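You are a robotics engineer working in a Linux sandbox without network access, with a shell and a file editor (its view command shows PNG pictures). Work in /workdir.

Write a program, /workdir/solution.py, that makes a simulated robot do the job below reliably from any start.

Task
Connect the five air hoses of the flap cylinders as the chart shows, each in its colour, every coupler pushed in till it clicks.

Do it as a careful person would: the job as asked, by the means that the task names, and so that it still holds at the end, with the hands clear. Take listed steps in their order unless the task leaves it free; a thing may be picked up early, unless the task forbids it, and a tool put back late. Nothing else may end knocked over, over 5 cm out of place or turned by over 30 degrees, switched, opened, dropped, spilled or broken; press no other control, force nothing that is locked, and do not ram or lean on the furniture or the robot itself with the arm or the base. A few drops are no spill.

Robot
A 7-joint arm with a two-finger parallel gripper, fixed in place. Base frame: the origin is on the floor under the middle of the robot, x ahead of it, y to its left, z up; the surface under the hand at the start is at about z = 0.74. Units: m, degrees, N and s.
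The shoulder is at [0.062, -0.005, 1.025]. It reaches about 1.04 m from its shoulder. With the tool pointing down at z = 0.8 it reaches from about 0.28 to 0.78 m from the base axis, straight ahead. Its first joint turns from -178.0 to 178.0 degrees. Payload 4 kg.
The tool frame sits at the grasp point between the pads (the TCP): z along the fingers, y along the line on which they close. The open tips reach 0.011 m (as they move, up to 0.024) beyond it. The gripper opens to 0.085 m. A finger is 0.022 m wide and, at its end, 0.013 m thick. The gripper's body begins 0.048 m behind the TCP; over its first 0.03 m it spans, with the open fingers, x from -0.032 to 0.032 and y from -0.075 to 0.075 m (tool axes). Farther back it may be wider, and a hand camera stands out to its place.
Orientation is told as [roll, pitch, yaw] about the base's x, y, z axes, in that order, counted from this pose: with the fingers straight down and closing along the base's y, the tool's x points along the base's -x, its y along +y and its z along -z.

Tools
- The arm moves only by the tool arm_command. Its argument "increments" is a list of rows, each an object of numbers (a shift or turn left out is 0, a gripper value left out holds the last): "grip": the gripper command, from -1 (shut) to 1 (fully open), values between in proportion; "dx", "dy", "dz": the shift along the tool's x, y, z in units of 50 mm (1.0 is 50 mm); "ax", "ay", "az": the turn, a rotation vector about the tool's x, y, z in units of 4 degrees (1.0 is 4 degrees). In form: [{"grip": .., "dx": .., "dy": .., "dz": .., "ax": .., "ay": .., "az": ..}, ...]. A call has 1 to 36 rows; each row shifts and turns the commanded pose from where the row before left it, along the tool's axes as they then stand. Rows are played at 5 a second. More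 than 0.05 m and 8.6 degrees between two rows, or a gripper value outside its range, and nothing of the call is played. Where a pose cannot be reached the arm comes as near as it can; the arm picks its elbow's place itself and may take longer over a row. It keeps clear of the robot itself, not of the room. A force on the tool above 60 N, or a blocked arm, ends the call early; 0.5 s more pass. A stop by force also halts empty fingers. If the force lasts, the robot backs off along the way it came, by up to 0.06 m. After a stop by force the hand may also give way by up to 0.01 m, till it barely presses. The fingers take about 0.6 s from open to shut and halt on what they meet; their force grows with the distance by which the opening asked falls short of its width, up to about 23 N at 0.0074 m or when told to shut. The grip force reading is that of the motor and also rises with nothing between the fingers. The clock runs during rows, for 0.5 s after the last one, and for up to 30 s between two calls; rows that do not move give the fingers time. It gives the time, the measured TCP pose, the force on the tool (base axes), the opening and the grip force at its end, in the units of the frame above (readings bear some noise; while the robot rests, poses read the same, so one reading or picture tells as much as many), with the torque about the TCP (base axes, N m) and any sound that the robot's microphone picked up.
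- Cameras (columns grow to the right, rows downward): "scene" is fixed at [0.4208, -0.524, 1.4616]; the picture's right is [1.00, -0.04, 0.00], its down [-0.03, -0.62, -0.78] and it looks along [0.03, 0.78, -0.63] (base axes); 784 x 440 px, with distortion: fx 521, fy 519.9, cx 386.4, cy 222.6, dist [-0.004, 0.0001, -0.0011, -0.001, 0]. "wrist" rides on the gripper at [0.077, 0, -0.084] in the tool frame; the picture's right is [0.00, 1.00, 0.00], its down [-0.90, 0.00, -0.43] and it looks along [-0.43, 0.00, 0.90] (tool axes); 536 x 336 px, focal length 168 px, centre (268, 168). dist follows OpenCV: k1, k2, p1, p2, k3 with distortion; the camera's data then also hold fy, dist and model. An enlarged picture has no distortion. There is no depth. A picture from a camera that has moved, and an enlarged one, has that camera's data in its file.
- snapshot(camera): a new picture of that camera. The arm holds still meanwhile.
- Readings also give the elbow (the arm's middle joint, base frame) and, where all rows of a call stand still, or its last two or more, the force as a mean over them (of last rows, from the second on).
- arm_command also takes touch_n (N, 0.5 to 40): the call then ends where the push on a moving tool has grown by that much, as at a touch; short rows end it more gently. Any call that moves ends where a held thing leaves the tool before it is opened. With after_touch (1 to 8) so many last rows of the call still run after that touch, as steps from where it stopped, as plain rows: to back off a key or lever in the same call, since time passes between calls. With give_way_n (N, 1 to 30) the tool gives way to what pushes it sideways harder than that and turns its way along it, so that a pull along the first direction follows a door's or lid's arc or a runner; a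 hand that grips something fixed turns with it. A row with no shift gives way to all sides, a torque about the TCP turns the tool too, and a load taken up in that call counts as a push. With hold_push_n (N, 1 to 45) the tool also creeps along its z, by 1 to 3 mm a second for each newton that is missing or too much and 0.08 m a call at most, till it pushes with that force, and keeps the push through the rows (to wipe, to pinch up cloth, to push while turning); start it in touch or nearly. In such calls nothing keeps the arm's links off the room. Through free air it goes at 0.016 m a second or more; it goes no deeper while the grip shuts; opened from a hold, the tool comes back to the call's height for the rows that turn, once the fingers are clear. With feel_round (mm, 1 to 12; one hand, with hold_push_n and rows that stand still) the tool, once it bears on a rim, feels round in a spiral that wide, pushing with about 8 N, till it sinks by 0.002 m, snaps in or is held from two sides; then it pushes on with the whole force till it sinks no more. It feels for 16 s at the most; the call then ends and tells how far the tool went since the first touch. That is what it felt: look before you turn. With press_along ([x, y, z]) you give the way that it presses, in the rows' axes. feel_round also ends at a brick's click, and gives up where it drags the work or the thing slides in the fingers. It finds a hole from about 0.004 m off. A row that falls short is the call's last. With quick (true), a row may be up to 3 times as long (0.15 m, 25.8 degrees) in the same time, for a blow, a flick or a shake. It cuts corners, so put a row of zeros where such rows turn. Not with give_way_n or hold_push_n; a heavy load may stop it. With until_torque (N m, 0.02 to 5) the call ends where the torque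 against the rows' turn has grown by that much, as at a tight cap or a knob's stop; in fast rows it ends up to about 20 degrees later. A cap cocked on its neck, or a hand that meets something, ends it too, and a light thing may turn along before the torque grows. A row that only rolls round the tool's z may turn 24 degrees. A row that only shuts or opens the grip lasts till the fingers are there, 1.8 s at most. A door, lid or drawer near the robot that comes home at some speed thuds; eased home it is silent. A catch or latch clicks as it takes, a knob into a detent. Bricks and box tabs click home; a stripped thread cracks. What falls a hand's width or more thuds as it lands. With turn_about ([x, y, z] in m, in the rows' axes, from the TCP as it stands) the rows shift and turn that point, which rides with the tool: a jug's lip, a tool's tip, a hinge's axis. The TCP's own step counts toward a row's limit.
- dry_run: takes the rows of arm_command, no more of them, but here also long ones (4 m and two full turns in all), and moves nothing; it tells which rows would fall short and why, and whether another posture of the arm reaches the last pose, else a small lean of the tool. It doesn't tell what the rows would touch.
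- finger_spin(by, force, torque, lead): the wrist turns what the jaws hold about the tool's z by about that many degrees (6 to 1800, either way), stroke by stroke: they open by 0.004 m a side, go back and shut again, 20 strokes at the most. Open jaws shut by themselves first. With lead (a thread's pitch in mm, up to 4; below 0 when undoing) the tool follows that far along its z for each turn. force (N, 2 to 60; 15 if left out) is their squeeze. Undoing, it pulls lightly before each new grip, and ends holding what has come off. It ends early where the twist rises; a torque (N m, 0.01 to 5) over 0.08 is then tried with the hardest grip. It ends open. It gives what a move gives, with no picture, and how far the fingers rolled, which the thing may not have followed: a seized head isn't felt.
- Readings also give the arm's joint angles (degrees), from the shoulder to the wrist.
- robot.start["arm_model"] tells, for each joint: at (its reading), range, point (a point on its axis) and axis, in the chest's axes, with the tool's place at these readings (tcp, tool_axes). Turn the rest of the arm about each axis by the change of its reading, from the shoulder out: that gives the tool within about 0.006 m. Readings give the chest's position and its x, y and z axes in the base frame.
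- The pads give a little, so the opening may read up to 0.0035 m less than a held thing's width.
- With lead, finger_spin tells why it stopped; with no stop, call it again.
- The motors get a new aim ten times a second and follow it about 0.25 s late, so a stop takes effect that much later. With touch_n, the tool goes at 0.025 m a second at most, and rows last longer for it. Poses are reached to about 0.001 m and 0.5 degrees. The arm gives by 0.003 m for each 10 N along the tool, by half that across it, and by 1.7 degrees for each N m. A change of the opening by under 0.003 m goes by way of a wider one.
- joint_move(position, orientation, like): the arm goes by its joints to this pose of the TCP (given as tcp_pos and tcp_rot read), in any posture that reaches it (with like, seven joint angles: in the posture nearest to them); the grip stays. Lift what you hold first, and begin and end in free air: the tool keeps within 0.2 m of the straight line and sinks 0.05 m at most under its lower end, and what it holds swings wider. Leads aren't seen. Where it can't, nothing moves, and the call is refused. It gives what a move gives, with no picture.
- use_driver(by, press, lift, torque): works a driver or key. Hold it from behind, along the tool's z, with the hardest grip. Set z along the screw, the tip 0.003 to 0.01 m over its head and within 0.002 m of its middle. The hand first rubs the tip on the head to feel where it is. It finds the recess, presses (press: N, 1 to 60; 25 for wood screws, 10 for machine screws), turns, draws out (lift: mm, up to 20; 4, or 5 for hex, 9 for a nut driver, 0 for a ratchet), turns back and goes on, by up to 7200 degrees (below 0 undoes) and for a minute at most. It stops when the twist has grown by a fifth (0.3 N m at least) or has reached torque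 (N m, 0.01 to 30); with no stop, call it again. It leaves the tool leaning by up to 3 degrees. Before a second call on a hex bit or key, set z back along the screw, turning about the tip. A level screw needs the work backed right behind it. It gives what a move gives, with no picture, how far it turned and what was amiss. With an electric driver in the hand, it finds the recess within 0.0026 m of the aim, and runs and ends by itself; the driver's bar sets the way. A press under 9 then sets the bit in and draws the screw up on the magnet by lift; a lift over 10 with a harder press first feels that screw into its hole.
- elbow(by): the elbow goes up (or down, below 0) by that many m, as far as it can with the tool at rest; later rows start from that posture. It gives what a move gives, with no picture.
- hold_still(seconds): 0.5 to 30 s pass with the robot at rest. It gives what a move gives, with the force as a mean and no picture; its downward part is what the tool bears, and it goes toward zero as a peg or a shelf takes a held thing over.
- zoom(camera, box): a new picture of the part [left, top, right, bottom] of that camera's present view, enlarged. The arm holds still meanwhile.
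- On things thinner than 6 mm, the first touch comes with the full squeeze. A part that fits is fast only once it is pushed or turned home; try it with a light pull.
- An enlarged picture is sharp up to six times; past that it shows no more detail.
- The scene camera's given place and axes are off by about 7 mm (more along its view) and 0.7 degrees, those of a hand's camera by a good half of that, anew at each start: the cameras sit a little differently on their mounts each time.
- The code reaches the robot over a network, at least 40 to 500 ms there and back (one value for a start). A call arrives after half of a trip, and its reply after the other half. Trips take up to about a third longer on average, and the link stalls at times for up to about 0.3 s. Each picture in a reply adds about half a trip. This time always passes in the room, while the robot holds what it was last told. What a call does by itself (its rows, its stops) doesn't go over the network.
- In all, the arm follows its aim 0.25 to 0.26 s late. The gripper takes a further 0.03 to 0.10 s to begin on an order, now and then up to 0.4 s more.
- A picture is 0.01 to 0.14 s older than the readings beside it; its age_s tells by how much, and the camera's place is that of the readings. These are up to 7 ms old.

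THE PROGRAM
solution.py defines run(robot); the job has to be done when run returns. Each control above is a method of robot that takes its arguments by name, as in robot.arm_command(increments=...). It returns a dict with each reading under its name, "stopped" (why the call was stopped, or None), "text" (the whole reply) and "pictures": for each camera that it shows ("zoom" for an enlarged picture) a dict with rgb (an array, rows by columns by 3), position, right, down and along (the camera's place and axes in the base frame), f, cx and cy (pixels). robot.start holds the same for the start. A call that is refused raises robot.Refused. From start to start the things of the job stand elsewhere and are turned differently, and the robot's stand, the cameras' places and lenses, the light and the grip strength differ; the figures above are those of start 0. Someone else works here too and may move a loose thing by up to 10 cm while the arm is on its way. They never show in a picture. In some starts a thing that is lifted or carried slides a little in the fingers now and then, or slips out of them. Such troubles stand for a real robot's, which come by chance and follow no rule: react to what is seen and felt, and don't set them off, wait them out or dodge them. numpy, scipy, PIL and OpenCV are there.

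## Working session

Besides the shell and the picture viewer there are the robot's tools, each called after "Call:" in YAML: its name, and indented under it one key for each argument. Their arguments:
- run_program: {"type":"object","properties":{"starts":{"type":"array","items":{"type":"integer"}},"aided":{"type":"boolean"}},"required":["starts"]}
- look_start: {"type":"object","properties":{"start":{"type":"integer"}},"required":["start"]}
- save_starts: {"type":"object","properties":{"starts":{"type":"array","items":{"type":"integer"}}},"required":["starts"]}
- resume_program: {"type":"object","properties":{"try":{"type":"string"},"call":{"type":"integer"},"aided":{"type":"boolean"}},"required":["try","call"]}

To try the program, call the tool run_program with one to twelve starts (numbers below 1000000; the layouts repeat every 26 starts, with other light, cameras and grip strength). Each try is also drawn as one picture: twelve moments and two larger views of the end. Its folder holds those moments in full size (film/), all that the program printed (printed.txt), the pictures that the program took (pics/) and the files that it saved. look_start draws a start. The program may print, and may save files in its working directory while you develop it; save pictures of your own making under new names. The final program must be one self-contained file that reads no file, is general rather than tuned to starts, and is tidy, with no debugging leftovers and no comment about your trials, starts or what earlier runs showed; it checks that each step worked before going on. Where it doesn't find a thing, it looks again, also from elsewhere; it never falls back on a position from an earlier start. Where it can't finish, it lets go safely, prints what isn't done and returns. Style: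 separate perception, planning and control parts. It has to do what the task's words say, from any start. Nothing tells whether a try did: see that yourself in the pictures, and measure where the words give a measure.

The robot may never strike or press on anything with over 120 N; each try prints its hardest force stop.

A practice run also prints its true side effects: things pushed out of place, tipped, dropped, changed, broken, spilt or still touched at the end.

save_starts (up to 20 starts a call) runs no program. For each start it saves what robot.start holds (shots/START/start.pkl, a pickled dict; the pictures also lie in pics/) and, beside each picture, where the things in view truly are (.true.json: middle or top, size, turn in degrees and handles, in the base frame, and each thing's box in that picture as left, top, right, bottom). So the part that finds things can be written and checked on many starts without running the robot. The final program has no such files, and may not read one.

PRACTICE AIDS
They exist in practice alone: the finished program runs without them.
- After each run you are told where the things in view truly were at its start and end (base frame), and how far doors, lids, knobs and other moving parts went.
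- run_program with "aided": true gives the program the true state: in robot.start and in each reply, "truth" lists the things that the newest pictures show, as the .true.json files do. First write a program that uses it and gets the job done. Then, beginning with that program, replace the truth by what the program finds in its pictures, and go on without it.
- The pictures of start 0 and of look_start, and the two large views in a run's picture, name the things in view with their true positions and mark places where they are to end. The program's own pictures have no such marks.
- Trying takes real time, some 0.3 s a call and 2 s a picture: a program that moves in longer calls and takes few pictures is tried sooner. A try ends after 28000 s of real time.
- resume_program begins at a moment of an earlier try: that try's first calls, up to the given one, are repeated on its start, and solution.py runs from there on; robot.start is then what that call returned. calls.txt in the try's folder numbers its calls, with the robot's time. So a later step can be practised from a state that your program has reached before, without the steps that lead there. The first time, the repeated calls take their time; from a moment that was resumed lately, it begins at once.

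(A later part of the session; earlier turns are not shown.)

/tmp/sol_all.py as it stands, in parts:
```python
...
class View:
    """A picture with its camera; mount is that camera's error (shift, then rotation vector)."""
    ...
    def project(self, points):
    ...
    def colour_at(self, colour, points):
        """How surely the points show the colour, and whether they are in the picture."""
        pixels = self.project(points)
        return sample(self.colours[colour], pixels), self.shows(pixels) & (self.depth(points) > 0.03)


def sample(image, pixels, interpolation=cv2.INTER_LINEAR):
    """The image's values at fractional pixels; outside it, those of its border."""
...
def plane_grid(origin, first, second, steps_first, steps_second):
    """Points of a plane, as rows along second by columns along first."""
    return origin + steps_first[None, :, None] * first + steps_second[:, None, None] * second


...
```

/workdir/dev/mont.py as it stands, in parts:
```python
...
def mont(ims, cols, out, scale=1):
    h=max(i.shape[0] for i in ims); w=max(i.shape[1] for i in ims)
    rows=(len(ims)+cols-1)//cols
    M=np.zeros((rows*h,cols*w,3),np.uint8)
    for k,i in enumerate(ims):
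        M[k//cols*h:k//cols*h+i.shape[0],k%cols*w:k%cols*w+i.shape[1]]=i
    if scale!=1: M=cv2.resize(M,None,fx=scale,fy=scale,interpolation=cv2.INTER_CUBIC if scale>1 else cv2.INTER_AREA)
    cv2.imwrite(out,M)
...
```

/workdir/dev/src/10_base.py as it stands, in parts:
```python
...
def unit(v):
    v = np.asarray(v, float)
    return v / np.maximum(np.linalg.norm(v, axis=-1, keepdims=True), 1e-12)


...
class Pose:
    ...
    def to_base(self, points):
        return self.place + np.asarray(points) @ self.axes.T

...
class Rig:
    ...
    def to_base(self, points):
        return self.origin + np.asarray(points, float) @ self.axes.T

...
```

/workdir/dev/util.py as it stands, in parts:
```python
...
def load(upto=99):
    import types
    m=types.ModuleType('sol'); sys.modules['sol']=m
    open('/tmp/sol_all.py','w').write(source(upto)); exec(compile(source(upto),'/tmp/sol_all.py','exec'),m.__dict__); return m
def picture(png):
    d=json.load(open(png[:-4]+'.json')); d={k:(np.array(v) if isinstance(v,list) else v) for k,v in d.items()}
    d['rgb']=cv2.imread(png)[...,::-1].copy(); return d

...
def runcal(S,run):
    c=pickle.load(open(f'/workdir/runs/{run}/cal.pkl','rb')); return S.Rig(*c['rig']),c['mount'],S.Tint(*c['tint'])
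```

```bash
cd /workdir; cat dev/src/40_room.py dev/src/50_path.py dev/src/55_grasp.py
```

```text
# ======================================================================================
# Planning: room and reach
# ======================================================================================

@lru_cache
def hand_boxes(opening):
    """The hand as boxes in the tool frame; the first two are the fingers."""
    half = opening / 2
    pairs = [((-0.011, half, -0.013), (0.011, half + 0.013, PAD_END - 0.013 * (opening / FULL_OPENING) ** 4)),
             ((-0.0135, half, -0.045), (0.0135, half + 0.03, -0.016)),
             ((-0.0195, 0.004, -0.08), (0.0195, half + 0.012, -0.022)),
             ((-0.0135, 0.03, -0.095), (0.0135, 0.075, -0.032))]
    mirrored = [box for low, high in pairs
                for box in ((low, high), ((low[0], -high[1], low[2]), (high[0], -low[1], high[2])))]
    return np.array([*mirrored,
                     ((-0.032, -0.04, -0.075), (0.032, 0.04, -0.048)),      # palm
                     ((-0.0375, -0.0375, -0.14), (0.0375, 0.0375, -0.07)),  # body
                     ((-0.045, -0.045, -0.33), (0.045, 0.045, -0.14)),      # wrist
                     ((-0.06, -0.02, -0.125), (-0.036, 0.02, -0.085)),      # plug box
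                     ((0.036, -0.014, -0.12), (0.095, 0.014, -0.083)),      # camera
                     ((0.035, -0.045, -0.17), (0.075, 0.045, -0.135))])     # vision module


@lru_cache
def hand_points(opening):
    """Points on the fingers, and points on the rest of the hand."""
    def surface(low, high):
        spacing = 0.012 if high[2] > -0.04 else 0.02 if high[2] > -0.14 else 0.045
        grid = np.array(list(product(*(np.linspace(a, b, int((b - a) / spacing) + 2) for a, b in zip(low, high)))))
        return grid[np.any((grid == low) | (grid == high), axis=1)]

    parts = [surface(*box) for box in hand_boxes(opening)]
    return np.vstack(parts[:2]), np.vstack(parts[2:])


@dataclass
class Room:
    """The gaps that a pose leaves: fingers and the rest of the hand, to fixed and to loose things."""
    fingers_fixed: float
    hand_fixed: float
    fingers_loose: float
    hand_loose: float

    @property
    def fixed(self):
        return min(self.fingers_fixed, self.hand_fixed)

    @property
    def loose(self):
        return min(self.fingers_loose, self.hand_loose)


class Obstacles:
    """The rig with its plugged couplers, which the hand must miss, and the hoses, which it should."""

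    def __init__(self, rig, plugged, hoses, without=None):
        along = np.linspace(CONE_BACK + 0.005, TIP - 0.005, 8)
        self.rig = rig
        self.seats = np.array([rig.seated(port, None).at(s) for port in plugged for s in along]).reshape(-1, 3)
        lines = [np.vstack([hose.line, (hose.line[1:] + hose.line[:-1]) / 2]) for hose in hoses]
        couplers = [coupler.at(along) for hose in hoses for coupler in hose.loose if coupler is not without]
        self.loose = np.vstack([np.zeros((0, 3)), *lines, *couplers])
        self.radii = np.repeat([HOSE_RADIUS, SLEEVE_RADIUS], [sum(map(len, lines)), sum(map(len, couplers))])

    def room(self, pose, opening, held=None):
        opening = round(opening, 3)
        fingers, hand = hand_points(opening)
        if held is not None:
            fingers = np.vstack([fingers, held.at(np.array([0.0, NUT_FACE, TIP + NIPPLE_RADIUS]))])
        near = distance(self.loose, pose.to_base([0.0, 0.0, -0.1])) < 0.2
        fixed, loose = [], []
        for points, boxes in ((fingers, hand_boxes(opening)[:2]), (hand, hand_boxes(opening)[2:])):
            points = pose.to_base(points)
            low = points[points[:, 2] < points[:, 2].min() + 0.09]
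            fixed.append(min(self.rig.clearance(low).min(), self.rig.chart_clearance(points).min(),
                             box_distance(pose.to_tool(self.seats), boxes).min(initial=1.0) - SLEEVE_RADIUS))
            loose.append((box_distance(pose.to_tool(self.loose[near]), boxes) - self.radii[near]).min(initial=1.0))
        return Room(*fixed, *loose)


def strain(pose):
    """How near the arm is to its limits at a pose: 0 with room to spare, 1 or more out of reach."""
    to_wrist = pose.wrist() - SHOULDER
    span, way = np.linalg.norm(to_wrist), unit(to_wrist)
    along = (UPPER_ARM ** 2 - FOREARM ** 2 + span ** 2) / (2 * span)
    elbow = along * way + np.sqrt(max(UPPER_ARM ** 2 - along ** 2, 0.0)) * unit(UP - way * way[2])
    bend = angle_between(to_wrist - elbow, pose.axes[:, 2])
    return max((0.34 - span) / 0.045, (span - 0.67) / 0.055, (bend - 100.0) / 17.0, 0.0)


def clear_of_shoulder(pose):
    """The pose, raised and moved outward where the wrist would come too near the shoulder."""
    to_wrist = pose.wrist() - SHOULDER
    way = unit(unit(to_wrist) * [1, 1, 0] + UP)
    lacking = 0.315 ** 2 - to_wrist @ to_wrist
    return pose if lacking <= 0 else pose.shifted(way * (np.sqrt((to_wrist @ way) ** 2 + lacking) - to_wrist @ way))


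# ======================================================================================
# Planning: paths
# ======================================================================================

def bearing_of(pose):
    return azimuth_of(pose.wrist() - SHOULDER)


def winding_of(pose, near=180.0):
    """The tool's yaw against the arm's plane; the last joint's range ends at about 0 and 360."""
    return near + wrapped(pose.yaw_and_swing()[0] - bearing_of(pose) - near)


def yaw_change(start, start_winding, goal, goal_winding):
    """The turn about the vertical that takes the hand from one winding to the other."""
    rough = goal_winding - start_winding + wrapped(bearing_of(goal) - bearing_of(start))
    return rough + wrapped(goal.yaw_and_swing()[0] - start.yaw_and_swing()[0] - rough)


def path(start, goal, yaw_turn=None, step=0.04, turn_step=8.0):
    """Poses, one a row, that ease from start to goal, turning by so much about the vertical."""
    (yaw, swing), (goal_yaw, goal_swing) = start.yaw_and_swing(), goal.yaw_and_swing()
    yaw_turn = wrapped(goal_yaw - yaw) if yaw_turn is None else yaw_turn

    def at(share):
        return Pose.compose(start.place + share * (goal.place - start.place),
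                            yaw + share * yaw_turn, swing + share * (goal_swing - swing))

    axes = Rotation.from_matrix([at(share).axes for share in np.linspace(0.0, 1.0, 13)])
    fastest_turn = 12 * np.degrees((axes[:-1].inv() * axes[1:]).magnitude().max())
    rows = max(distance(goal.place, start.place) / step, fastest_turn / turn_step)
    count = int(np.ceil(rows)) + 1 if rows > 1 else 1
    speeds = np.minimum(np.minimum(np.arange(1, count + 1), np.arange(count, 0, -1)), 2)
    return [at(share) for share in np.cumsum(speeds) / speeds.sum()]


def route(obstacles, start, goal, yaw_turn, opening, held=None, highest=1.15):
    """A path that rises, crosses and sinks, as low as the things on the bench allow; None if there is none."""
    speed = {"step": 0.04, "turn_step": 8.0} if held is None else {"step": 0.025, "turn_step": 6.0}
    ends = [obstacles.room(pose, opening, held) for pose in (start, goal)]
    fixed_gap = min(0.02, *(0.7 * room.fixed - 0.001 for room in ends))
    loose_gap = min(0.02, *(room.loose - 0.004 for room in ends))
    lowest, found = min(start.place[2], goal.place[2]), []
    for height in np.arange(lowest, max(highest, lowest) + 0.001, 0.035):
        first, second = (pose.shifted(max(height - pose.place[2], 0.0) * UP) for pose in (start, goal))
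        crossing = [clear_of_shoulder(pose) for pose in path(first, second, yaw_turn, **speed)]
        poses = ((path(start, first, **speed) if height > start.place[2] else []) + crossing
                 + (path(crossing[-1], goal, **speed) if distance(crossing[-1].place, goal.place) > 1e-6 else []))
        rooms = [obstacles.room(pose, opening, held) for pose in poses]
        if min(room.fixed for room in rooms) >= fixed_gap:
            lacking = sum(max(loose_gap - room.loose, 0.0) for room in rooms)
            if lacking == 0:
                return poses
            found.append((lacking + 0.05 * height, poses))
    return min(found, key=lambda f: f[0])[1] if found else None


def looking_pose(target, sight, yaw, span, above_axis=18.0):
    """The tool's pose at which the camera sees the target along a line of sight, clear of the fingers."""
    axes = Pose.compose(np.zeros(3), yaw, np.zeros(3)).axes
    own_sight = axes @ CAMERA_AXES @ turn([above_axis, 0.0, 0.0])[:, 2]
    axes = turn_onto(own_sight, sight) @ axes
    return clear_of_shoulder(Pose(target - span * unit(sight) - axes @ CAMERA_PLACE, axes))


def slanted(rig, backward, rightward):
    """A line of sight that slants from straight down toward the rig's back and right."""
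    return turn(backward * rig.right - rightward * rig.back) @ -UP


# ======================================================================================
# Planning: taking a coupler and plugging it in
# ======================================================================================

LEANS = (38.0, 45.0, 52.0)
ROLLS = (0, 8, -8, 18, -18, 32, -32, 48, -48, 65, -65, 85, -85, 110, -110, 135, -135, 160, -160)
TOE_PLACE = 0.0065       # how far along the coupler the pads reach
STAND_OFF = 0.04
RELEASE_OPENING = 0.026
GATE_AHEAD, GATE_ABOVE = 0.05, 0.03
ARCH_SPAN = 0.19         # how far from an upright coupler the hose's other end comes to stand


@dataclass
class Grasp:
    """A way to take a coupler: the fingers lean toward its tip, and the camera is on the tip's side."""
    coupler: Coupler
    lean: float
    side: np.ndarray
    opening: float
    pose: Pose
    cost: float

    @property
    def held(self):
        return self.coupler.in_tool(self.pose)

    def backed(self, span):
        """The pose that far back on the way in."""
        return self.pose.shifted(-span * unit(self.side + 0.3 * self.coupler.axis - 0.4 * UP))


def crowding(gap, wanted):
    return max(1.0 - gap / wanted, 0.0) ** 2


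def grasp_of(coupler, lean, side, obstacles):
    """The deepest grasp from one side with the opening that fits best, or None."""
    side = unit(side - (side @ coupler.axis) * coupler.axis)
    sine, cosine = np.sin(np.radians(lean)), np.cos(np.radians(lean))
    x, z = cosine * coupler.axis - sine * side, cosine * side + sine * coupler.axis
    axes = np.column_stack([x, np.cross(z, x), z])
    if z[2] > -0.3:
        return None

    def pose_at(depth):
        heel = coupler.at(TOE_PLACE - 2 * PAD_HALF_WIDTH * cosine) + depth * side
        return Pose(heel - axes @ [-PAD_HALF_WIDTH, 0.0, PAD_END], axes)

    if strain(pose_at(0.007)) > 1:
        return None
    best = None
    for opening, narrowness in ((0.032, 0.0), (0.024, 0.3), (0.019, 1.0)):
        lacking = 0.0005 - obstacles.rig.clearance(pose_at(0.011).to_base(hand_points(opening)[0])).min()
        depth = 0.011 - max(lacking, 0.0) / max(-side[2], 0.3)
        if depth < 0.0038:
            continue
        grasp = Grasp(coupler, lean, side, opening, pose_at(depth), 0.0)
        rooms = [obstacles.room(grasp.backed(span), opening) for span in (0.0, 0.012, 0.026, STAND_OFF)]
        fingers_fixed, hand_fixed, fingers_loose, hand_loose = np.min([astuple(room) for room in rooms], axis=0)
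        if fingers_fixed < 0.0002 or hand_fixed < 0.002 or fingers_loose < -0.002 or hand_loose < -0.012:
            continue
        grasp.cost = (narrowness + 2 * crowding(depth, 0.009) + 2 * crowding(hand_fixed, 0.012)
                      + 1.5 * crowding(fingers_loose, 0.004) + 0.7 * crowding(hand_loose, 0.01)
                      + strain(grasp.pose) ** 2 + 0.2 * ((lean - 45.0) / 7.0) ** 2)
        best = grasp if best is None or grasp.cost < best.cost else best
        if fingers_loose > 0.004 and depth > 0.006:
            break
    return best


def grasps_of(coupler, obstacles):
    downward = unit(coupler.axis[2] * coupler.axis - UP + [1e-4, 0.0, 0.0])
    grasps = [grasp_of(coupler, lean, turn(roll * coupler.axis) @ downward, obstacles)
              for lean, roll in product(LEANS, ROLLS)]
    return [grasp for grasp in grasps if grasp is not None]


def upright_pose(held, heading, tip):
    """The tool's pose at which the held coupler points straight down with its tip at a place."""
    side = unit(np.cross(held.axis, [0.0, 1.0, 0.0]))
    in_tool = np.column_stack([held.axis, side, np.cross(held.axis, side)])
    axes = np.column_stack([-UP, level(heading), np.cross(-UP, level(heading))]) @ in_tool.T
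    return Pose(tip - axes @ held.at(TIP), axes)


@dataclass
class Seating:
    """The poses in which a held coupler is brought to a port, pushed home and left."""
    port: str
    heading: float
    gate: Pose
    hover: Pose
    home: Pose
    away: Pose
    cost: float = 0.0


def seating_of(held, port, heading, obstacles):
    """The seating with the fingers pointing along a heading, or None where there is no room for it."""
    mouth = obstacles.rig.port(port)
    home = upright_pose(held, heading, mouth + (SEATED_HEIGHT - TIP) * UP)
    seating = Seating(port, heading,
                      gate=upright_pose(held, heading, mouth - GATE_AHEAD * level(heading) + GATE_ABOVE * UP),
                      hover=upright_pose(held, heading, mouth + 0.012 * UP), home=home,
                      away=home.shifted(0.03 * UP - 0.035 * level(heading)))
    seating.gate, seating.away = clear_of_shoulder(seating.gate), clear_of_shoulder(seating.away)
    if strain(home) > 0.9:
        return None
    rooms = [obstacles.room(pose, RELEASE_OPENING) for pose in (home, seating.hover, seating.gate, seating.away)]
    hand_fixed = min(room.hand_fixed for room in rooms)
    if hand_fixed < 0.004 or min(room.fingers_fixed for room in rooms) < 0.002:
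        return None
    seating.cost = (2 * crowding(hand_fixed, 0.018) + 0.4 * crowding(min(room.loose for room in rooms), 0.012)
                    + strain(home) ** 2 + (wrapped(heading - obstacles.rig.yaw - 90.0) / 75.0) ** 2)
    return seating


@dataclass
class Plan:
    """How one coupler gets into one port, and the hand's winding at both ends of the way."""
    link: Link
    hose: Hose
    grasp: Grasp
    seating: Seating
    grasp_winding: float
    seat_winding: float
    cost: float


def overwound(winding, free=160.0):
    return max(abs(winding - 180.0) - free, 0.0) / 40.0


def far_end(hose, coupler):
    """Where the hose's other end is, as far as that is known."""
    if len(hose.loose) + len(hose.ports) == 2:
        return max(hose.line[[0, -1]], key=lambda end: distance(end, coupler.middle))
    return hose.line[-1] + (HOSE_LENGTH - 0.008 * len(hose.line)) * unit((hose.line[-1] - coupler.middle) * [1, 1, 0])


def trailed(end, stops):
    """Where a hose's loose end comes to stand when the other is carried upright through the stops."""
    for start, goal in zip(stops, stops[1:]):
        for place in np.linspace(start, goal, 12):
            away = (end - place) * [1, 1, 0]
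            end = end - unit(away) * max(np.linalg.norm(away) - ARCH_SPAN, 0.0)
    return end


def lies_under(hose, hoses):
    """Whether another loose hose lies across this one."""
    for other in hoses:
        if other is not hose and not other.ports:
            gaps = hose.line[:, None] - other.line
            if np.any((np.linalg.norm(gaps[..., :2], axis=-1) < 0.006) & (gaps[..., 2] < -0.003)):
                return True
    return False


def plans_for(link, hose, rig, plugged, hoses):
    """All ways to plug a loose coupler of the hose into an open port of the link."""
    plans = []
    others = Obstacles(rig, plugged, [other for other in hoses if other is not hose])
    for coupler in hose.loose:
        grasps = grasps_of(coupler, Obstacles(rig, plugged, hoses, without=coupler))
        end = far_end(hose, coupler)
        for port, other_port in (link.ports, link.ports[::-1]):
            if port in plugged or not grasps:
                continue
            mouth, cost = rig.port(port), 1.0 * lies_under(hose, hoses)
            if hose.ports:
                new_end = end
            else:
                new_end = trailed(end, [coupler.middle, mouth - GATE_AHEAD * rig.back, mouth])
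                toward = np.sign(PORTS[other_port][0] - PORTS[port][0])
                wanted = azimuth_of(toward * rig.right - 0.8 * rig.back)
                cost += (wrapped(azimuth_of(new_end - mouth) - wanted) / 45.0) ** 2 + 6.0 * (port == "AIR")
                cost += 4.0 * ramp(rig.to_rig(new_end)[1], -0.06, -0.02) + distance(coupler.middle, mouth) / 0.3
            trailing, new_trailing = azimuth_of(end - coupler.middle), azimuth_of(new_end - mouth)
            seatings = {}
            for grasp in grasps:
                if grasp.lean not in seatings:
                    found = (seating_of(grasp.held, port, rig.yaw + 90.0 + off, others) for off in range(-90, 91, 10))
                    seatings[grasp.lean] = [seating for seating in found if seating is not None]
                yaw = grasp.pose.yaw_and_swing()[0]
                for seating in seatings[grasp.lean]:
                    before, after = wrapped(yaw - trailing), wrapped(seating.heading - new_trailing)
                    if max(abs(before), abs(after)) > 130:
                        continue
                    twist = after - before
                    change = twist + wrapped(new_trailing - trailing) - wrapped(bearing_of(seating.home) - bearing_of(grasp.pose))
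                    winding = winding_of(grasp.pose, 180.0 - change / 2)
                    wound = max(overwound(winding), overwound(winding + change))
                    if wound < 1.5:
                        plans.append(Plan(link, hose, grasp, seating, winding, winding + change,
                                          cost + grasp.cost + seating.cost + wound ** 2 + 0.3 * (twist / 90.0) ** 2
                                          + ((abs(after) - 70.0) / 45.0) ** 2))
    return plans


def unlike(plans):
    """The plans from the cheapest on, without those that are much like a cheaper one."""
    kept = []
    for plan in sorted(plans, key=lambda p: p.cost):
        if not any(plan.grasp.coupler is other.grasp.coupler and plan.seating.port == other.seating.port
                   and abs(plan.grasp_winding - other.grasp_winding) < 20
                   and abs(plan.seat_winding - other.seat_winding) < 15 for other in kept):
            kept.append(plan)
    return kept


def side_look(grasp, obstacles):
    """A pose before the stand-off from which the coupler is seen from another side."""
    poses = [clear_of_shoulder(grasp.backed(STAND_OFF + 0.02).shifted(rise * UP + aside * grasp.pose.axes[:, 1]))
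             for rise in (0.03, 0.06) for aside in (0.07, -0.07)]

    def cost(pose):
        rooms = [obstacles.room(step, grasp.opening) for step in [pose, *path(pose, grasp.backed(STAND_OFF), step=0.02)]]
        return strain(pose) + max(4 * crowding(room.fixed, 0.02) + crowding(room.loose, 0.015) for room in rooms)

    return min(poses, key=cost)


def lifted(grasp, rig):
    """The pose in which a coupler that was just taken is clear of the blocks."""
    start = grasp.backed(0.01)
    return clear_of_shoulder(start.shifted(max(rig.origin[2] + 0.055 - grasp.coupler.middle[2], 0.02) * UP))
```

```bash
cd /workdir; cat dev/src/60_arm.py dev/src/70_job.py
```

```text
# ======================================================================================
# Control: the arm
# ======================================================================================

def rows_along(start, poses, split=True):
    """The rows of arm_command that lead from a pose through the given ones."""
    rows = []
    for pose in poses:
        spin = Rotation.from_matrix(start.axes.T @ pose.axes).as_rotvec(degrees=True)
        count = 1 + int(max(distance(start.place, pose.place) / 0.049, np.linalg.norm(spin) / 8.5)) * split
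        for k in range(count):
            shift = start.to_tool(pose.place) @ turn(spin * k / count)
            values = np.concatenate([shift / 0.05, spin / 4.0]) / count
            rows.append(dict(zip(("dx", "dy", "dz", "ax", "ay", "az"), map(float, values))))
        start = pose
    return rows


class Arm:
    """Moves the robot, takes its pictures and keeps its last readings."""

    def __init__(self, robot):
        self.robot = robot
        self.mount, self.tint = np.zeros(6), None
        self.clicks = 0
        self.take(robot.start)

    def take(self, reply):
        self.reply, self.pose, self.opening = reply, Pose.read(reply), reply["opening"]
        heard = " ".join(line for line in reply["text"].splitlines() if line.startswith("heard"))
        self.clicks += heard.count("snap") + heard.count("click")

    @property
    def winding(self):
        joints = self.reply["joint angles"]
        return winding_of(self.pose, joints[6] + 0.7 * joints[4] + 180.0)

    @property
    def plain(self):
        """Whether the elbow is up and the wrist bent the usual way."""
        joints = self.reply["joint angles"]
        return abs(joints[2]) < 75 and abs(joints[4]) < 100 and joints[5] > 0

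    def play(self, poses, rest=1, **options):
        """Goes through the poses, one a row. Tells whether it got to the last."""
        rows = rows_along(self.pose, poses) + [{}] * rest
        for first in range(0, len(rows), 36):
            self.take(self.robot.arm_command(increments=rows[first:first + 36], **options))
            if self.reply["stopped"] or "out of reach" in self.reply["text"]:
                return False
        return True

    def align(self, point, goal, within):
        """Shifts the hand till the readings put a point of the tool frame at a goal near by."""
        for gain in (0.8, 0.6, 0.6):
            lacking = goal - self.pose.to_base(point)
            if np.linalg.norm(lacking * [1, 1, 0.4]) > within:
                self.play([self.pose.shifted(gain * lacking)])

    def creep(self, shift, force, step=0.002):
        """Goes straight by a shift. Tells whether a push of that force stopped it."""
        count = int(np.ceil(np.linalg.norm(shift) / step))
        self.play([self.pose.shifted(shift * k / count) for k in range(1, count + 1)], touch_n=force)
        return bool(self.reply["stopped"])

    def can_follow(self, poses):
        """Whether the arm can go through the poses from where it is."""
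        picked = [poses[k] for k in np.unique(np.linspace(0, len(poses) - 1, 36).round().astype(int))]
        try:
            return "short" not in self.robot.dry_run(increments=rows_along(self.pose, picked, split=False))["text"]
        except self.robot.Refused:
            return False

    def swing_to(self, goal, winding):
        """Goes to a high pose by the joints, into the plain posture with the elbow up."""
        angles = Rotation.from_matrix(goal.axes @ TOOL_DOWN).as_euler("xyz", degrees=True)
        like = [bearing_of(goal), 20.0, 0.0, 90.0, 0.0, 70.0, float(np.clip(winding - 180.0, -170.0, 170.0))]
        self.take(self.robot.joint_move(position=goal.place.tolist(), orientation=angles.tolist(), like=like))

    @property
    def lift(self):
        """The upward force on the tool."""
        return self.reply["force"][2]

    def set_opening(self, width):
        grip = float(np.clip(2 * width / FULL_OPENING - 1, -1.0, 1.0))
        self.take(self.robot.arm_command(increments=[{"grip": grip}]))

    def camera(self):
        """The wrist camera as it stands, without a picture."""
        right, down, along = (self.pose.axes @ CAMERA_AXES).T
        return View({**self.robot.start["pictures"]["wrist"], "position": self.pose.to_base(CAMERA_PLACE),
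                     "right": right, "down": down, "along": along}, self.mount)

    def look(self, point, zoom):
        """A picture of the wrist camera, enlarged around a point."""
        camera = self.camera()
        size = np.array([camera.width, camera.height])
        half = np.ceil(size / zoom / 2)
        middle = np.clip(camera.project(point).round(), half, size - half)
        box = [int(k) for k in (*(middle - half), *(middle + half))]
        return View(self.robot.zoom(camera="wrist", box=box)["pictures"]["zoom"], self.mount, self.tint)


# ======================================================================================
# Control: the job
# ======================================================================================

class Setback(Exception):
    """A step didn't work; the hand is empty and the step may be tried anew."""


class Job:
    def __init__(self, robot):
        self.robot, self.arm = robot, Arm(robot)
        self.rig, self.links = None, []
        self.plugged, self.hoses = {}, []
        self.setbacks = Counter()

    # ---- moving about ----------------------------------------------------------------

    def obstacles(self, without=None):
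        return Obstacles(self.rig, self.plugged, self.hoses, without)

    def way_to(self, goal, winding):
        arm = self.arm
        return route(self.obstacles(), arm.pose, goal, yaw_change(arm.pose, arm.winding, goal, winding), arm.opening)

    def straighten(self, winding):
        """Brings the arm into its plain posture, high over the bench."""
        arm = self.arm
        arm.play(path(arm.pose, arm.pose.shifted(max(1.12 - arm.pose.place[2], 0.01) * UP)))
        bearing = np.clip(bearing_of(arm.pose), 0.0, 80.0)
        place = SHOULDER + 0.38 * level(bearing) + 0.1 * UP
        arm.swing_to(Pose.compose(place, bearing + np.clip(winding, 20.0, 340.0), np.zeros(3)), winding)

    def travel(self, goal):
        """Goes with an empty hand to a pose in free air."""
        winding = winding_of(goal)
        for fresh in (False, True):
            if fresh:
                self.straighten(winding)
            poses = self.way_to(goal, winding)
            if poses is not None and self.arm.can_follow(poses) and self.arm.play(poses) and (fresh or self.arm.plain):
                return True
        return False

    def views_of(self, target, slants, span, zoom):
        """Pictures of a place along several lines of sight."""
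        tours = [[looking_pose(target, slanted(self.rig, *slant), self.rig.yaw + 90.0 + off, span) for slant in slants]
                 for off in range(-150, 181, 30)]
        tour = min(tours, key=lambda poses: abs(winding_of(poses[0]) - self.arm.winding) / 150.0
                   + sum(4 * strain(pose) ** 2 + (4 * overwound(winding_of(pose), 130.0)) ** 2 for pose in poses))
        return [self.arm.look(target, zoom) for pose in tour if self.travel(pose)]

    # ---- getting to know the place ---------------------------------------------------

    def find_rig(self):
        arm = self.arm
        scene = View(self.robot.start["pictures"]["scene"])
        self.rig = find_plate([scene], NOMINAL_BENCH_HEIGHT)
        joints = arm.reply["joint angles"]
        if joints[1] < 0 or abs(joints[2]) > 35 or arm.winding < 180:
            self.straighten(330.0)
        views = []
        for u, v, off, slant in ((-0.19, 0.03, -15, 35), (-0.19, 0.03, -90, 0), (0.0, 0.0, 180, 0),
                                 (0.2, 0.0, 90, 0), (0.2, 0.0, 10, 35), (0.0, 0.0, 35, 35)):
            target = self.rig.to_base([u, v, 0.0])
            if self.travel(looking_pose(target, slanted(self.rig, slant, 0), self.rig.yaw + 90.0 + off, 0.28, 12.0)):
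                views.append(arm.look(target, 2.0))
        self.rig, arm.mount, sightings = measure_rig(views, self.rig)
        arm.tint = measure_tint(views)
        print(f"found the rig from {sightings} sightings of its ports")

    def find_links(self):
        for u, slant in ((0.08, (48, 0)), (0.15, (55, 12)), (-0.05, (40, -12))):
            for view in self.views_of(self.rig.to_base([u, 0.22, 0.08]), [slant], 0.52, 1.8):
                self.links = read_chart(view, self.rig)
            if self.links:
                print("the chart shows: " + "; ".join(map(str, self.links)))
                return

    def survey(self, target, slants=((22, 20), (22, -20), (-8, 0)), span=0.42):
        """Looks at a part of the bench and renews what is known of the hoses there."""
        views = self.views_of(target, slants, span, 1.7)
        found = find_hoses(views, self.rig, self.plugged)
        elsewhere = [hose for hose in self.hoses
                     if np.mean(sum(view.shows(view.project(hose.line)) for view in views) >= 2) < 0.3]
        self.hoses = found + elsewhere
        return found

    # ---- one coupler -----------------------------------------------------------------

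    def choose(self, plans):
        """The cheapest plan that the arm can follow from start to end, with its way to the first pose."""
        for plan in unlike(plans)[:12]:
            grasp, seating = plan.grasp, plan.seating
            look = side_look(grasp, self.obstacles(grasp.coupler))
            way = self.way_to(look, winding_of(look, plan.grasp_winding))
            carry = self.carry_way(plan, lifted(grasp, self.rig), plan.grasp_winding, grasp.held, seating)
            if way is not None and carry is not None:
                stays = [[pose] * 4 for pose in (grasp.backed(STAND_OFF), grasp.pose, seating.home, seating.away)]
                if self.arm.can_follow(way + stays[0] + stays[1] + carry + stays[2] + stays[3]):
                    return plan, way
        raise Setback("no way to take a coupler and bring it to its port")

    def carry_way(self, plan, start, winding, held, seating):
        obstacles = Obstacles(self.rig, self.plugged, [hose for hose in self.hoses if hose is not plan.hose])
        yaw_turn = yaw_change(start, winding, seating.gate, plan.seat_winding)
        poses = route(obstacles, start, seating.gate, yaw_turn, 2 * SLEEVE_RADIUS, held, self.rig.origin[2] + 0.16)
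        return None if poses is None else poses + path(seating.gate, seating.hover, step=0.015)

    def sight_coupler(self, grasp):
        """The coupler as two close pictures show it, the second from the stand-off."""
        arm, coupler = self.arm, grasp.coupler
        views = [arm.look(coupler.middle, 3.5)]
        arm.play(path(arm.pose, grasp.backed(STAND_OFF), step=0.025))
        views.append(arm.look(coupler.middle, 4.0))
        seen = fit_coupler(views, coupler)
        if likeness_of(views, seen) < 0.75:
            near = [c for c in find_couplers(views, coupler.colour, self.rig)
                    if distance(c.middle, coupler.middle) < 0.015 and angle_between(c.axis, coupler.axis) < 35]
            if not near:
                raise Setback("the coupler isn't where it was seen")
            seen = near[0]
        return seen

    def take(self, plan, way):
        """Takes the plan's coupler. Gives the grasp as it was made."""
        arm, grasp = self.arm, plan.grasp
        arm.set_opening(grasp.opening)
        if not arm.play(way):
            raise Setback("the arm was stopped on its way")
        seen = self.sight_coupler(grasp)
        side = turn_onto(grasp.coupler.axis, seen.axis) @ grasp.side
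        options = [grasp_of(seen, lean, turn(roll * seen.axis) @ side, self.obstacles(grasp.coupler))
                   for lean, roll in product((grasp.lean, grasp.lean - 4), (0, 4, -4, 8, -8))]
        grasp = min(filter(None, options), key=lambda g: g.cost, default=None)
        if grasp is None:
            raise Setback("there is no room for the fingers")
        if abs(grasp.opening - arm.opening) > 0.003:
            arm.set_opening(grasp.opening)
        arm.play(path(arm.pose, grasp.backed(0.018), step=0.012, turn_step=4.0))
        if not arm.creep(grasp.pose.place - arm.pose.place, 4.0, 0.004):
            arm.align(np.zeros(3), grasp.pose.place, 0.0008)
        if distance(arm.pose.place, grasp.pose.place) < 0.003:
            arm.set_opening(0.0)
            if self.holds():
                return replace(grasp, pose=arm.pose)
            arm.set_opening(grasp.opening)
        arm.play(path(arm.pose, grasp.backed(STAND_OFF), step=0.015))
        raise Setback("the fingers didn't get hold of the coupler")

    def holds(self):
        return abs(self.arm.opening - 2 * SLEEVE_RADIUS) < 0.0025

    def see_held(self, held):
        """The coupler in the tool frame as a picture shows it now, or None."""
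        if not self.holds():
            return None
        view = self.arm.look(self.arm.pose.to_base(held.middle), 4.7)
        fit = fit_held(view, held.in_base(view.tool()))
        return fit and fit.in_tool(view.tool())

    def tip_depth(self, held, port):
        return self.rig.port(port)[2] - self.arm.pose.to_base(held.at(TIP))[2]

    def enter(self, held, seating):
        """Sets the nipple into the port. Gives the coupler in the tool frame, or None."""
        arm, port, ahead = self.arm, seating.port, level(seating.heading)
        aside = np.cross(UP, ahead)
        for forward, sideways in ((0, 0), (0, 0), (1.3, 0), (-1.3, 0), (0, 1.2), (0, -1.2), (2.6, 0), (-2.6, 0)):
            held = self.see_held(held)
            if held is None or seating_of(held, port, seating.heading, self.obstacles()) is None:
                return None
            aim = self.rig.port(port) + 0.001 * (forward * ahead + sideways * aside)
            arm.play(path(arm.pose, upright_pose(held, seating.heading, aim + 0.004 * UP), step=0.006, turn_step=3.0))
            arm.align(held.at(TIP), aim + 0.0025 * UP, 0.0006)
            arm.creep((self.tip_depth(held, port) - 0.0065) * UP, 6.0, 0.0012)
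            if self.tip_depth(held, port) > 0.0018:
                return held
            arm.play(path(arm.pose, arm.pose.shifted(0.016 * UP), step=0.006))
        return None

    def push_home(self, held, port):
        """Pushes till the coupler clicks."""
        arm, clicks = self.arm, self.arm.clicks
        for force in (16.0, 20.0, 24.0):
            lacking = max(TIP - SEATED_HEIGHT - self.tip_depth(held, port), 0.0)
            arm.creep(-(lacking + max(force - arm.lift, 2.0) / ARM_STIFFNESS) * UP, 30.0, 0.002)
            if arm.clicks > clicks:
                return True
        return False

    def lay_back(self, back_way):
        """Takes the coupler back along the way it came and lets go of it on the bench."""
        arm = self.arm
        if arm.opening > 0.003:
            arm.play(path(arm.pose, back_way[0], step=0.015) + back_way)
            arm.creep(-0.09 * UP, 3.0, 0.005)
        arm.set_opening(0.032)
        arm.play(path(arm.pose, clear_of_shoulder(arm.pose.shifted(0.04 * (UP - arm.pose.axes[:, 2]))), step=0.02))

    def plug(self, plan, way):
        """Takes one coupler and plugs it in."""
        arm, port = self.arm, plan.seating.port
        grasp = self.take(plan, way)
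        held, up = grasp.held, lifted(grasp, self.rig)
        arm.play(path(arm.pose, up, step=0.02))
        held = self.see_held(held)
        seating = held and seating_of(held, port, plan.seating.heading, self.obstacles())
        carry = seating and self.carry_way(plan, arm.pose, arm.winding, held, seating)
        if not carry:
            self.lay_back([up])
            raise Setback("the coupler doesn't sit well in the fingers")
        held = self.enter(held, seating) if arm.play(carry) else None
        if held is None or not self.push_home(held, port):
            self.lay_back([*carry[::-1], up])
            raise Setback(f"the coupler didn't go into {port}")
        self.plugged[port] = plan.link.colour
        arm.set_opening(RELEASE_OPENING)
        arm.play(path(arm.pose, seating.away, step=0.015))
        self.hoses.remove(plan.hose)
        print(f"{plan.link.colour} coupler clicked into {port}")

    # ---- all hoses -------------------------------------------------------------------

    def next_links(self):
        """The links to work on now: a half-done one, else the one at the back, else those of one side."""
        open_links = [link for link in self.links if not all(port in self.plugged for port in link.ports)
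                      and self.setbacks[link] < 3]
        for wanted in (lambda link: any(port in self.plugged for port in link.ports),
                       lambda link: "AIR" in link.ports,
                       lambda link: sum(PORTS[port][0] for port in link.ports) < 0):
            if any(map(wanted, open_links)):
                return list(filter(wanted, open_links))
        return open_links

    def step(self, links):
        ports = [port for port in links[0].ports if port in self.plugged]
        side = np.sign(sum(PORTS[port][0] for port in links[0].ports))
        if ports:
            toward = np.sign(sum(PORTS[port][0] for port in links[0].ports) - 2 * PORTS[ports[0]][0])
            found = self.survey(self.rig.to_base([PORTS[ports[0]][0] + 0.07 * toward, -0.07, 0.02]))
        else:
            found = self.survey(self.rig.to_base([0.2 * side, -0.11, -0.02]))
        plans = [plan for link in links for hose in found if hose.colour == link.colour and hose.ports == ports
                 for plan in plans_for(link, hose, self.rig, self.plugged, self.hoses)]
        self.plug(*self.choose(plans))

    def run(self):
        self.find_rig()
        self.find_links()
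        while (links := self.next_links()) and self.setbacks.total() < 8:
            try:
                self.step(links)
            except Setback as setback:
                print(setback)
                self.setbacks[links[0]] += 1
        self.survey(self.rig.to_base([0.0, -0.05, 0.02]))


def run(robot):
    Job(robot).run()
```

```bash
cd /workdir; cat dev/tail.py dev/util.py dev/lg.sh dev/build.sh dev/pat.py dev/mont.py; ls runs/013_start9 runs/013_start9/pics | head -40
```

```text
# ---- development logging ----
import pickle as _pickle, time as _time, traceback as _tb
_LOG = open("log.txt", "w")
_STATE = {"n": 0, "truth": [], "clock": 0.0, "pic": 0}
def _log(*a):
    print(f"[{_STATE['n']} {_STATE['clock']:.0f}s]", *a, file=_LOG, flush=True)
def _r(v, n=1): return np.round(np.asarray(v, float), n).tolist()
class _Proxy:
    def __init__(self, robot):
        self._robot, self.start, self.Refused = robot, robot.start, robot.Refused
    def __getattr__(self, name):
        def call(**kw):
            try:
                r = getattr(self._robot, name)(**kw)
            except self._robot.Refused as e:
                _log("   REFUSED", name, e); raise
            _STATE["n"] += 1
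            _STATE["clock"] = r.get("clock", _STATE["clock"])
            if r.get("truth"): _STATE["truth"] = r["truth"]
            opts = {k: v for k, v in kw.items() if k != "increments"}
            extra = [l[:200] for l in r["text"].splitlines() if l.startswith(("heard", "stopped")) or "short" in l or "out of reach" in l]
            if "tcp_pos" in r:
                _log("   .", name, len(kw.get("increments", [])), opts if name == "arm_command" else "", _r(r["tcp_pos"], 4), _r(r["tcp_rot"], 0), "F", _r(r["force"]), "op", r["opening"], "j", _r(r["joint angles"], 0), r["stopped"] or "", *extra)
            else:
                _log("   .", name, *extra)
            return r
        return call
def _true_couplers():
    t = _STATE["truth"]
    t = t.get("things", t) if isinstance(t, dict) else t
    return [x for x in t if x.get("name") == "hose coupler"]
def _vs_truth(c):
    cs = _true_couplers()
    if not cs: return ""
    key = [k for k in ("middle", "centre", "center") if k in cs[0]][0]
    x = min(cs, key=lambda x: distance(x[key], c.middle))
    return f"err_mm {_r(1000 * (c.middle - np.array(x[key])))} tilt {x.get('tilt')} mine {angle_between(c.axis, -UP):.1f}"
def _wrap(owner, name, after):
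    inner = getattr(owner, name)
    def outer(*a, **k):
        t0 = _time.process_time()
        try:
            r = inner(*a, **k)
        except Setback as e:
            _log(name, "SETBACK", e); raise
        try: _log(name, f"cpu {_time.process_time() - t0:.1f}", after(r, *a, **k))
        except Exception: _log(name, _tb.format_exc())
        return r
    setattr(owner, name, outer)
def _hoses(job, hs):
    return "".join(f"\n      {h.colour} n={len(h.line)} ports={h.ports} " + " | ".join(f"{_r(job.rig.to_rig(c.middle), 3)} ax {_r(c.axis @ job.rig.axes, 2)} {_vs_truth(c)}" for c in h.loose) for h in hs)
def _plan(job, p):
    return (f"{p.link.colour}->{p.seating.port} from {_r(job.rig.to_rig(p.grasp.coupler.middle), 3)} lean {p.grasp.lean} op {p.grasp.opening} "
            f"tilt {angle_between(p.grasp.pose.axes[:, 2], -UP):.0f} heading {wrapped(p.seating.heading - job.rig.yaw - 90):.0f} wind {p.grasp_winding:.0f}->{p.seat_winding:.0f} cost {p.cost:.2f} ({p.grasp.cost:.2f}, {p.seating.cost:.2f})")
def _held(h): return "None" if h is None else f"{_r(h.middle * 1000, 2)} yaw/pivot {_r(np.degrees(np.arcsin(h.axis[1:])), 2)}"
def _dump(job, tag):
    _pickle.dump({"rig": (job.rig.origin, job.rig.yaw, job.rig.offsets), "mount": job.arm.mount, "tint": job.arm.tint and astuple(job.arm.tint), "plugged": dict(job.plugged)}, open(f"{tag}.pkl", "wb"))
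    return f"{_r(job.rig.origin, 4)} {job.rig.yaw:.2f} mount {_r(job.arm.mount[:3] * 1000, 2)} {_r(job.arm.mount[3:], 2)} {job.arm.tint}"
_wrap(Job, "find_rig", lambda r, job: _dump(job, "cal"))
_wrap(Job, "survey", lambda r, job, *a, **k: _hoses(job, job.hoses))
_wrap(Job, "choose", lambda r, job, plans: f"{len(plans)} plans: " + _plan(job, r[0]))
_wrap(Job, "sight_coupler", lambda r, job, g, *a: f"moved {_r(1000 * (r.middle - g.coupler.middle))} {angle_between(r.axis, g.coupler.axis):.1f} deg {_vs_truth(r)}")
_wrap(Job, "take", lambda r, job, *a: _held(r.held))
_wrap(Job, "see_held", lambda r, job, *a: _held(r) + " " + ("" if r is None else _vs_truth(r.in_base(job.arm.pose))))
_wrap(Job, "enter", lambda r, job, held, s: "None" if r is None else f"depth {job.tip_depth(r, s.port):.4f}")
_wrap(Job, "push_home", lambda r, job, *a: r)
_run = run
def run(robot):
    try:
        _run(_Proxy(robot))
    except Exception:
        _log(_tb.format_exc()); print('CRASH', _tb.format_exc().splitlines()[-1])
import glob,json,pickle,sys,os,cv2,numpy as np
sys.path.insert(0,'/workdir/dev')
from mont import mont
def source(upto=99):
    return ''.join(open(f).read() for f in sorted(glob.glob('/workdir/dev/src/*.py')) if int(os.path.basename(f)[:2])<=upto)
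def load(upto=99):
    import types
    m=types.ModuleType('sol'); sys.modules['sol']=m
    open('/tmp/sol_all.py','w').write(source(upto)); exec(compile(source(upto),'/tmp/sol_all.py','exec'),m.__dict__); return m
def picture(png):
    d=json.load(open(png[:-4]+'.json')); d={k:(np.array(v) if isinstance(v,list) else v) for k,v in d.items()}
    d['rgb']=cv2.imread(png)[...,::-1].copy(); return d

BGR={'red':(0,0,255),'blue':(255,128,0),'yellow':(0,220,255)}
def draw(S,v,couplers=(),lines=(),scale=1,gamma=0.8):
    im=(255*(v.rgb[...,::-1]/255.)**gamma).astype(np.uint8).copy()
    if scale!=1: im=cv2.resize(im,None,fx=scale,fy=scale,interpolation=cv2.INTER_CUBIC)
    P=lambda x:((v.project(x)+0.5)*scale-0.5)
    I=lambda p:tuple(int(round(k*16)) for k in np.clip(p,-2000,4000))
    for c in couplers:
        if v.depth(c.middle)<0.03: continue
        for p in P(S.coloured_outline(v,c)[0]): cv2.circle(im,I(p),12,(0,255,0),-1,cv2.LINE_AA,4)
        cv2.line(im,I(P(c.middle)),I(P(c.at(S.TIP))),(255,0,255),1,cv2.LINE_AA,4)
    for l in lines:
        for p,d in zip(P(l),v.depth(l)):
            if d>0.03: cv2.circle(im,I(p),16,(255,255,255),-1,cv2.LINE_AA,4)
    return im
def runcal(S,run):
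    c=pickle.load(open(f'/workdir/runs/{run}/cal.pkl','rb')); return S.Rig(*c['rig']),c['mount'],S.Tint(*c['tint'])
#!/bin/bash
# lg.sh run from to [width]
awk -v a=$2 -v b=$3 '{ if (match($0,/^\[[0-9]+ /)) n=substr($0,2,RLENGTH-2)+0; if (n>=a && n<=b) print }' /workdir/runs/$1/log.txt | sed -E 's/arm_command//; s/stopped in row ([0-9]+).*/STOP\1/; s/\.0([],])/\1/g; s/\{\}//; s/row [0-9, ]+ \(row/(row/; s/ +/ /g' | cut -c1-${4:-190}
#!/bin/bash
cd /workdir
if [ "$1" = clean ]; then cat dev/src/*.py > solution.py; else cat dev/src/*.py dev/tail.py > solution.py; fi
python3 -m py_compile solution.py && wc -l solution.py
def sub(f,a,b):
    p='/workdir/dev/src/'+f; s=open(p).read(); assert s.count(a)==1,(f,a,s.count(a)); open(p,'w').write(s.replace(a,b))
import sys, cv2, numpy as np
def mont(ims, cols, out, scale=1):
    h=max(i.shape[0] for i in ims); w=max(i.shape[1] for i in ims)
    rows=(len(ims)+cols-1)//cols
    M=np.zeros((rows*h,cols*w,3),np.uint8)
    for k,i in enumerate(ims):
        M[k//cols*h:k//cols*h+i.shape[0],k%cols*w:k%cols*w+i.shape[1]]=i
    if scale!=1: M=cv2.resize(M,None,fx=scale,fy=scale,interpolation=cv2.INTER_CUBIC if scale>1 else cv2.INTER_AREA)
    cv2.imwrite(out,M)
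if __name__=='__main__':
    out=sys.argv[1]; cols=int(sys.argv[2]); sc=float(sys.argv[3])
    mont([cv2.imread(f) for f in sys.argv[4:]],cols,out,sc)
runs/013_start9:
cal.pkl
calls.txt
film
film.png
log.txt
pics
printed.txt
solution.py

runs/013_start9/pics:
000_scene.json
000_scene.png
000_wrist.json
000_wrist.png
003_zoom.json
003_zoom.png
007_zoom.json
007_zoom.png
011_zoom.json
011_zoom.png
014_zoom.json
014_zoom.png
018_zoom.json
018_zoom.png
022_zoom.json
022_zoom.png
026_zoom.json
026_zoom.png
030_zoom.json
030_zoom.png
033_zoom.json
033_zoom.png
```

```bash
cd /workdir; cat > dev/t15.py <<'E'
from util import *
S=load()
ims=[]
for st in (0,9,13,15,23,24):
    run=f'013_start{st}'
    rig,mount,tint=runcal(S,run)
    f=sorted(glob.glob(f'/workdir/runs/{run}/pics/*_zoom.png'))[6]
    v=S.View(picture(f),mount,tint)
    face = S.plane_grid(rig.to_base([0.0, S.CHART_FOOT, S.BENCH_Z]), rig.right, S.unit(S.UP + S.CHART_LEAN * rig.back),np.arange(-0.35, 0.45, 0.001), np.arange(0.06, 0.36, 0.001))
    im=S.sample(v.rgb,v.project(face))[::-1,:,::-1].astype(np.uint8)
    m=np.stack([v.colour_at(c,face)[0] for c in ('blue','yellow','red')],-1)[::-1]*255
    ims+= [im.copy(),m.astype(np.uint8)]
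mont(ims,2,'/workdir/dev/a.png',1)
E
cd dev; python3 t15.py; grep -h -A6 -i '"name": *".*chart' ../shots/{0,9,13}/pics/000_scene.true.json | head -60; python3 - <<'E'
import json,glob
for s in range(26):
    t=json.load(open(f'/workdir/shots/{s}/pics/000_scene.true.json'))
    t=t.get('things',t) if isinstance(t,dict) else t
    print(s,[ (x['name'],x.get('middle'),x.get('size'),x.get('turn')) for x in t if 'chart' in x['name']])
E
```

```text
{"time_s": 0.0, "things": [{"name": "air hose", "centre": [0.185, 0.451, 0.744], "corners": [[0.296, 0.325, 0.747], [0.296, 0.325, 0.747], [0.067, 0.569, 0.747], [0.067, 0.569, 0.747]], "top_z": 0.747, "box": [227, 174, 313, 236]}, {"name": "hose coupler", "centre": [0.052, 0.586, 0.747], "size": [0.014, 0.015, 0.047], "yaw": 49.0, "tilt": 90, "foot_top_z": [0.74, 0.754], "box": [217, 166, 230, 176]}, {"name": "hose coupler", "centre": [0.311, 0.309, 0.747], "size": [0.014, 0.015, 0.047], "yaw": -139.0, "tilt": 90, "foot_top_z": [0.74, 0.754], "box": [312, 233, 328, 246]}, {"name": "air hose", "centre": [0.245, 0.457, 0.744], "corners": [[0.122, 0.57, 0.747], [0.362, 0.338, 0.747], [0.362, 0.338, 0.747], [0.122, 0.57, 0.747]], "top_z": 0.747, "box": [250, 173, 344, 231]}, {"name": "hose coupler", "centre": [0.106, 0.586, 0.747], "size": [0.014, 0.015, 0.047], "yaw": 54.0, "tilt": 90, "foot_top_z": [0.74, 0.754], "box": [238, 166, 252, 175]}, {"name": "hose coupler", "centre": [0.379, 0.322, 0.747], "size": [0.014, 0.015, 0.047], "yaw": -138.0, "tilt": 90, "foot_top_z": [0.74, 0.754], "box": [343, 228, 361, 240]}, {"name": "air hose", "centre": [0.386, 0.419, 0.744], "corners": [[0.256, 0.525, 0.747], [0.511, 0.308, 0.747], [0.511, 0.308, 0.747], [0.256, 0.525, 0.747]], "top_z": 0.747, "box": [302, 182, 415, 237]}, {"name": "hose coupler",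 "centre": [0.24, 0.54, 0.747], "size": [0.014, 0.015, 0.047], "yaw": 53.0, "tilt": 90, "foot_top_z": [0.74, 0.754], "box": [289, 175, 304, 185]}, {"name": "hose coupler", "centre": [0.529, 0.294, 0.747], "size": [0.014, 0.015, 0.047], "yaw": -134.0, "tilt": 90, "foot_top_z": [0.74, 0.754], "box": [414, 235, 434, 247]}, {"name": "air hose", "centre": [0.542, 0.119, 0.745], "corners": [[0.608, -0.035, 0.747], [0.608, -0.035, 0.747], [0.462, 0.266, 0.747], [0.462, 0.266, 0.747]], "top_z": 0.75, "box": [392, 250, 492, 372]}, {"name": "hose coupler", "centre": [0.452, 0.286, 0.747], "size": [0.014, 0.015, 0.047], "yaw": 29.0, "tilt": 91, "foot_top_z": [0.736, 0.758], "box": [381, 237, 395, 252]}, {"name": "hose coupler", "centre": [0.616, -0.055, 0.747], "size": [0.014, 0.015, 0.047], "yaw": -158.0, "tilt": 91, "foot_top_z": [0.736, 0.758], "box": [490, 370, 510, 395]}, {"name": "air hose", "centre": [0.616, 0.084, 0.744], "corners": [[0.491, 0.194, 0.747], [0.732, -0.037, 0.747], [0.732, -0.037, 0.747], [0.491, 0.194, 0.747]], "top_z": 0.747, "box": [409, 275, 568, 371]}, {"name": "hose coupler", "centre": [0.474, 0.209, 0.747], "size": [0.014, 0.015, 0.047], "yaw": 53.0, "tilt": 90, "foot_top_z": [0.74, 0.754], "box": [391, 264, 411, 277]}, {"name": "hose coupler", "centre": [0.747, -0.054, 0.747], "size": [0.014, 0.015, 0.047], "yaw": -143.0, "tilt": 90, "foot_top_z": [0.74, 0.754], "box": [567, 368, 595, 389]}, {"name": "hose chart", "centre": [0.811, 0.477, 0.873], "size": [0.42, 0.193, 0.265], "yaw": -44.0, "tilt": 0, "foot_top_z": [0.74, 1.005], "box": [439, 53, 668, 247]}]}
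0 [('hose chart', None, [0.42, 0.193, 0.265], None)]
1 []
2 []
3 []
4 []
5 []
6 []
7 []
8 []
9 []
10 []
11 []
12 []
13 []
14 []
15 []
16 []
17 []
18 []
19 [('hose chart', None, [0.42, 0.193, 0.265], None)]
20 [('hose chart', None, [0.42, 0.193, 0.265], None)]
21 []
22 []
23 []
24 []
25 []
```

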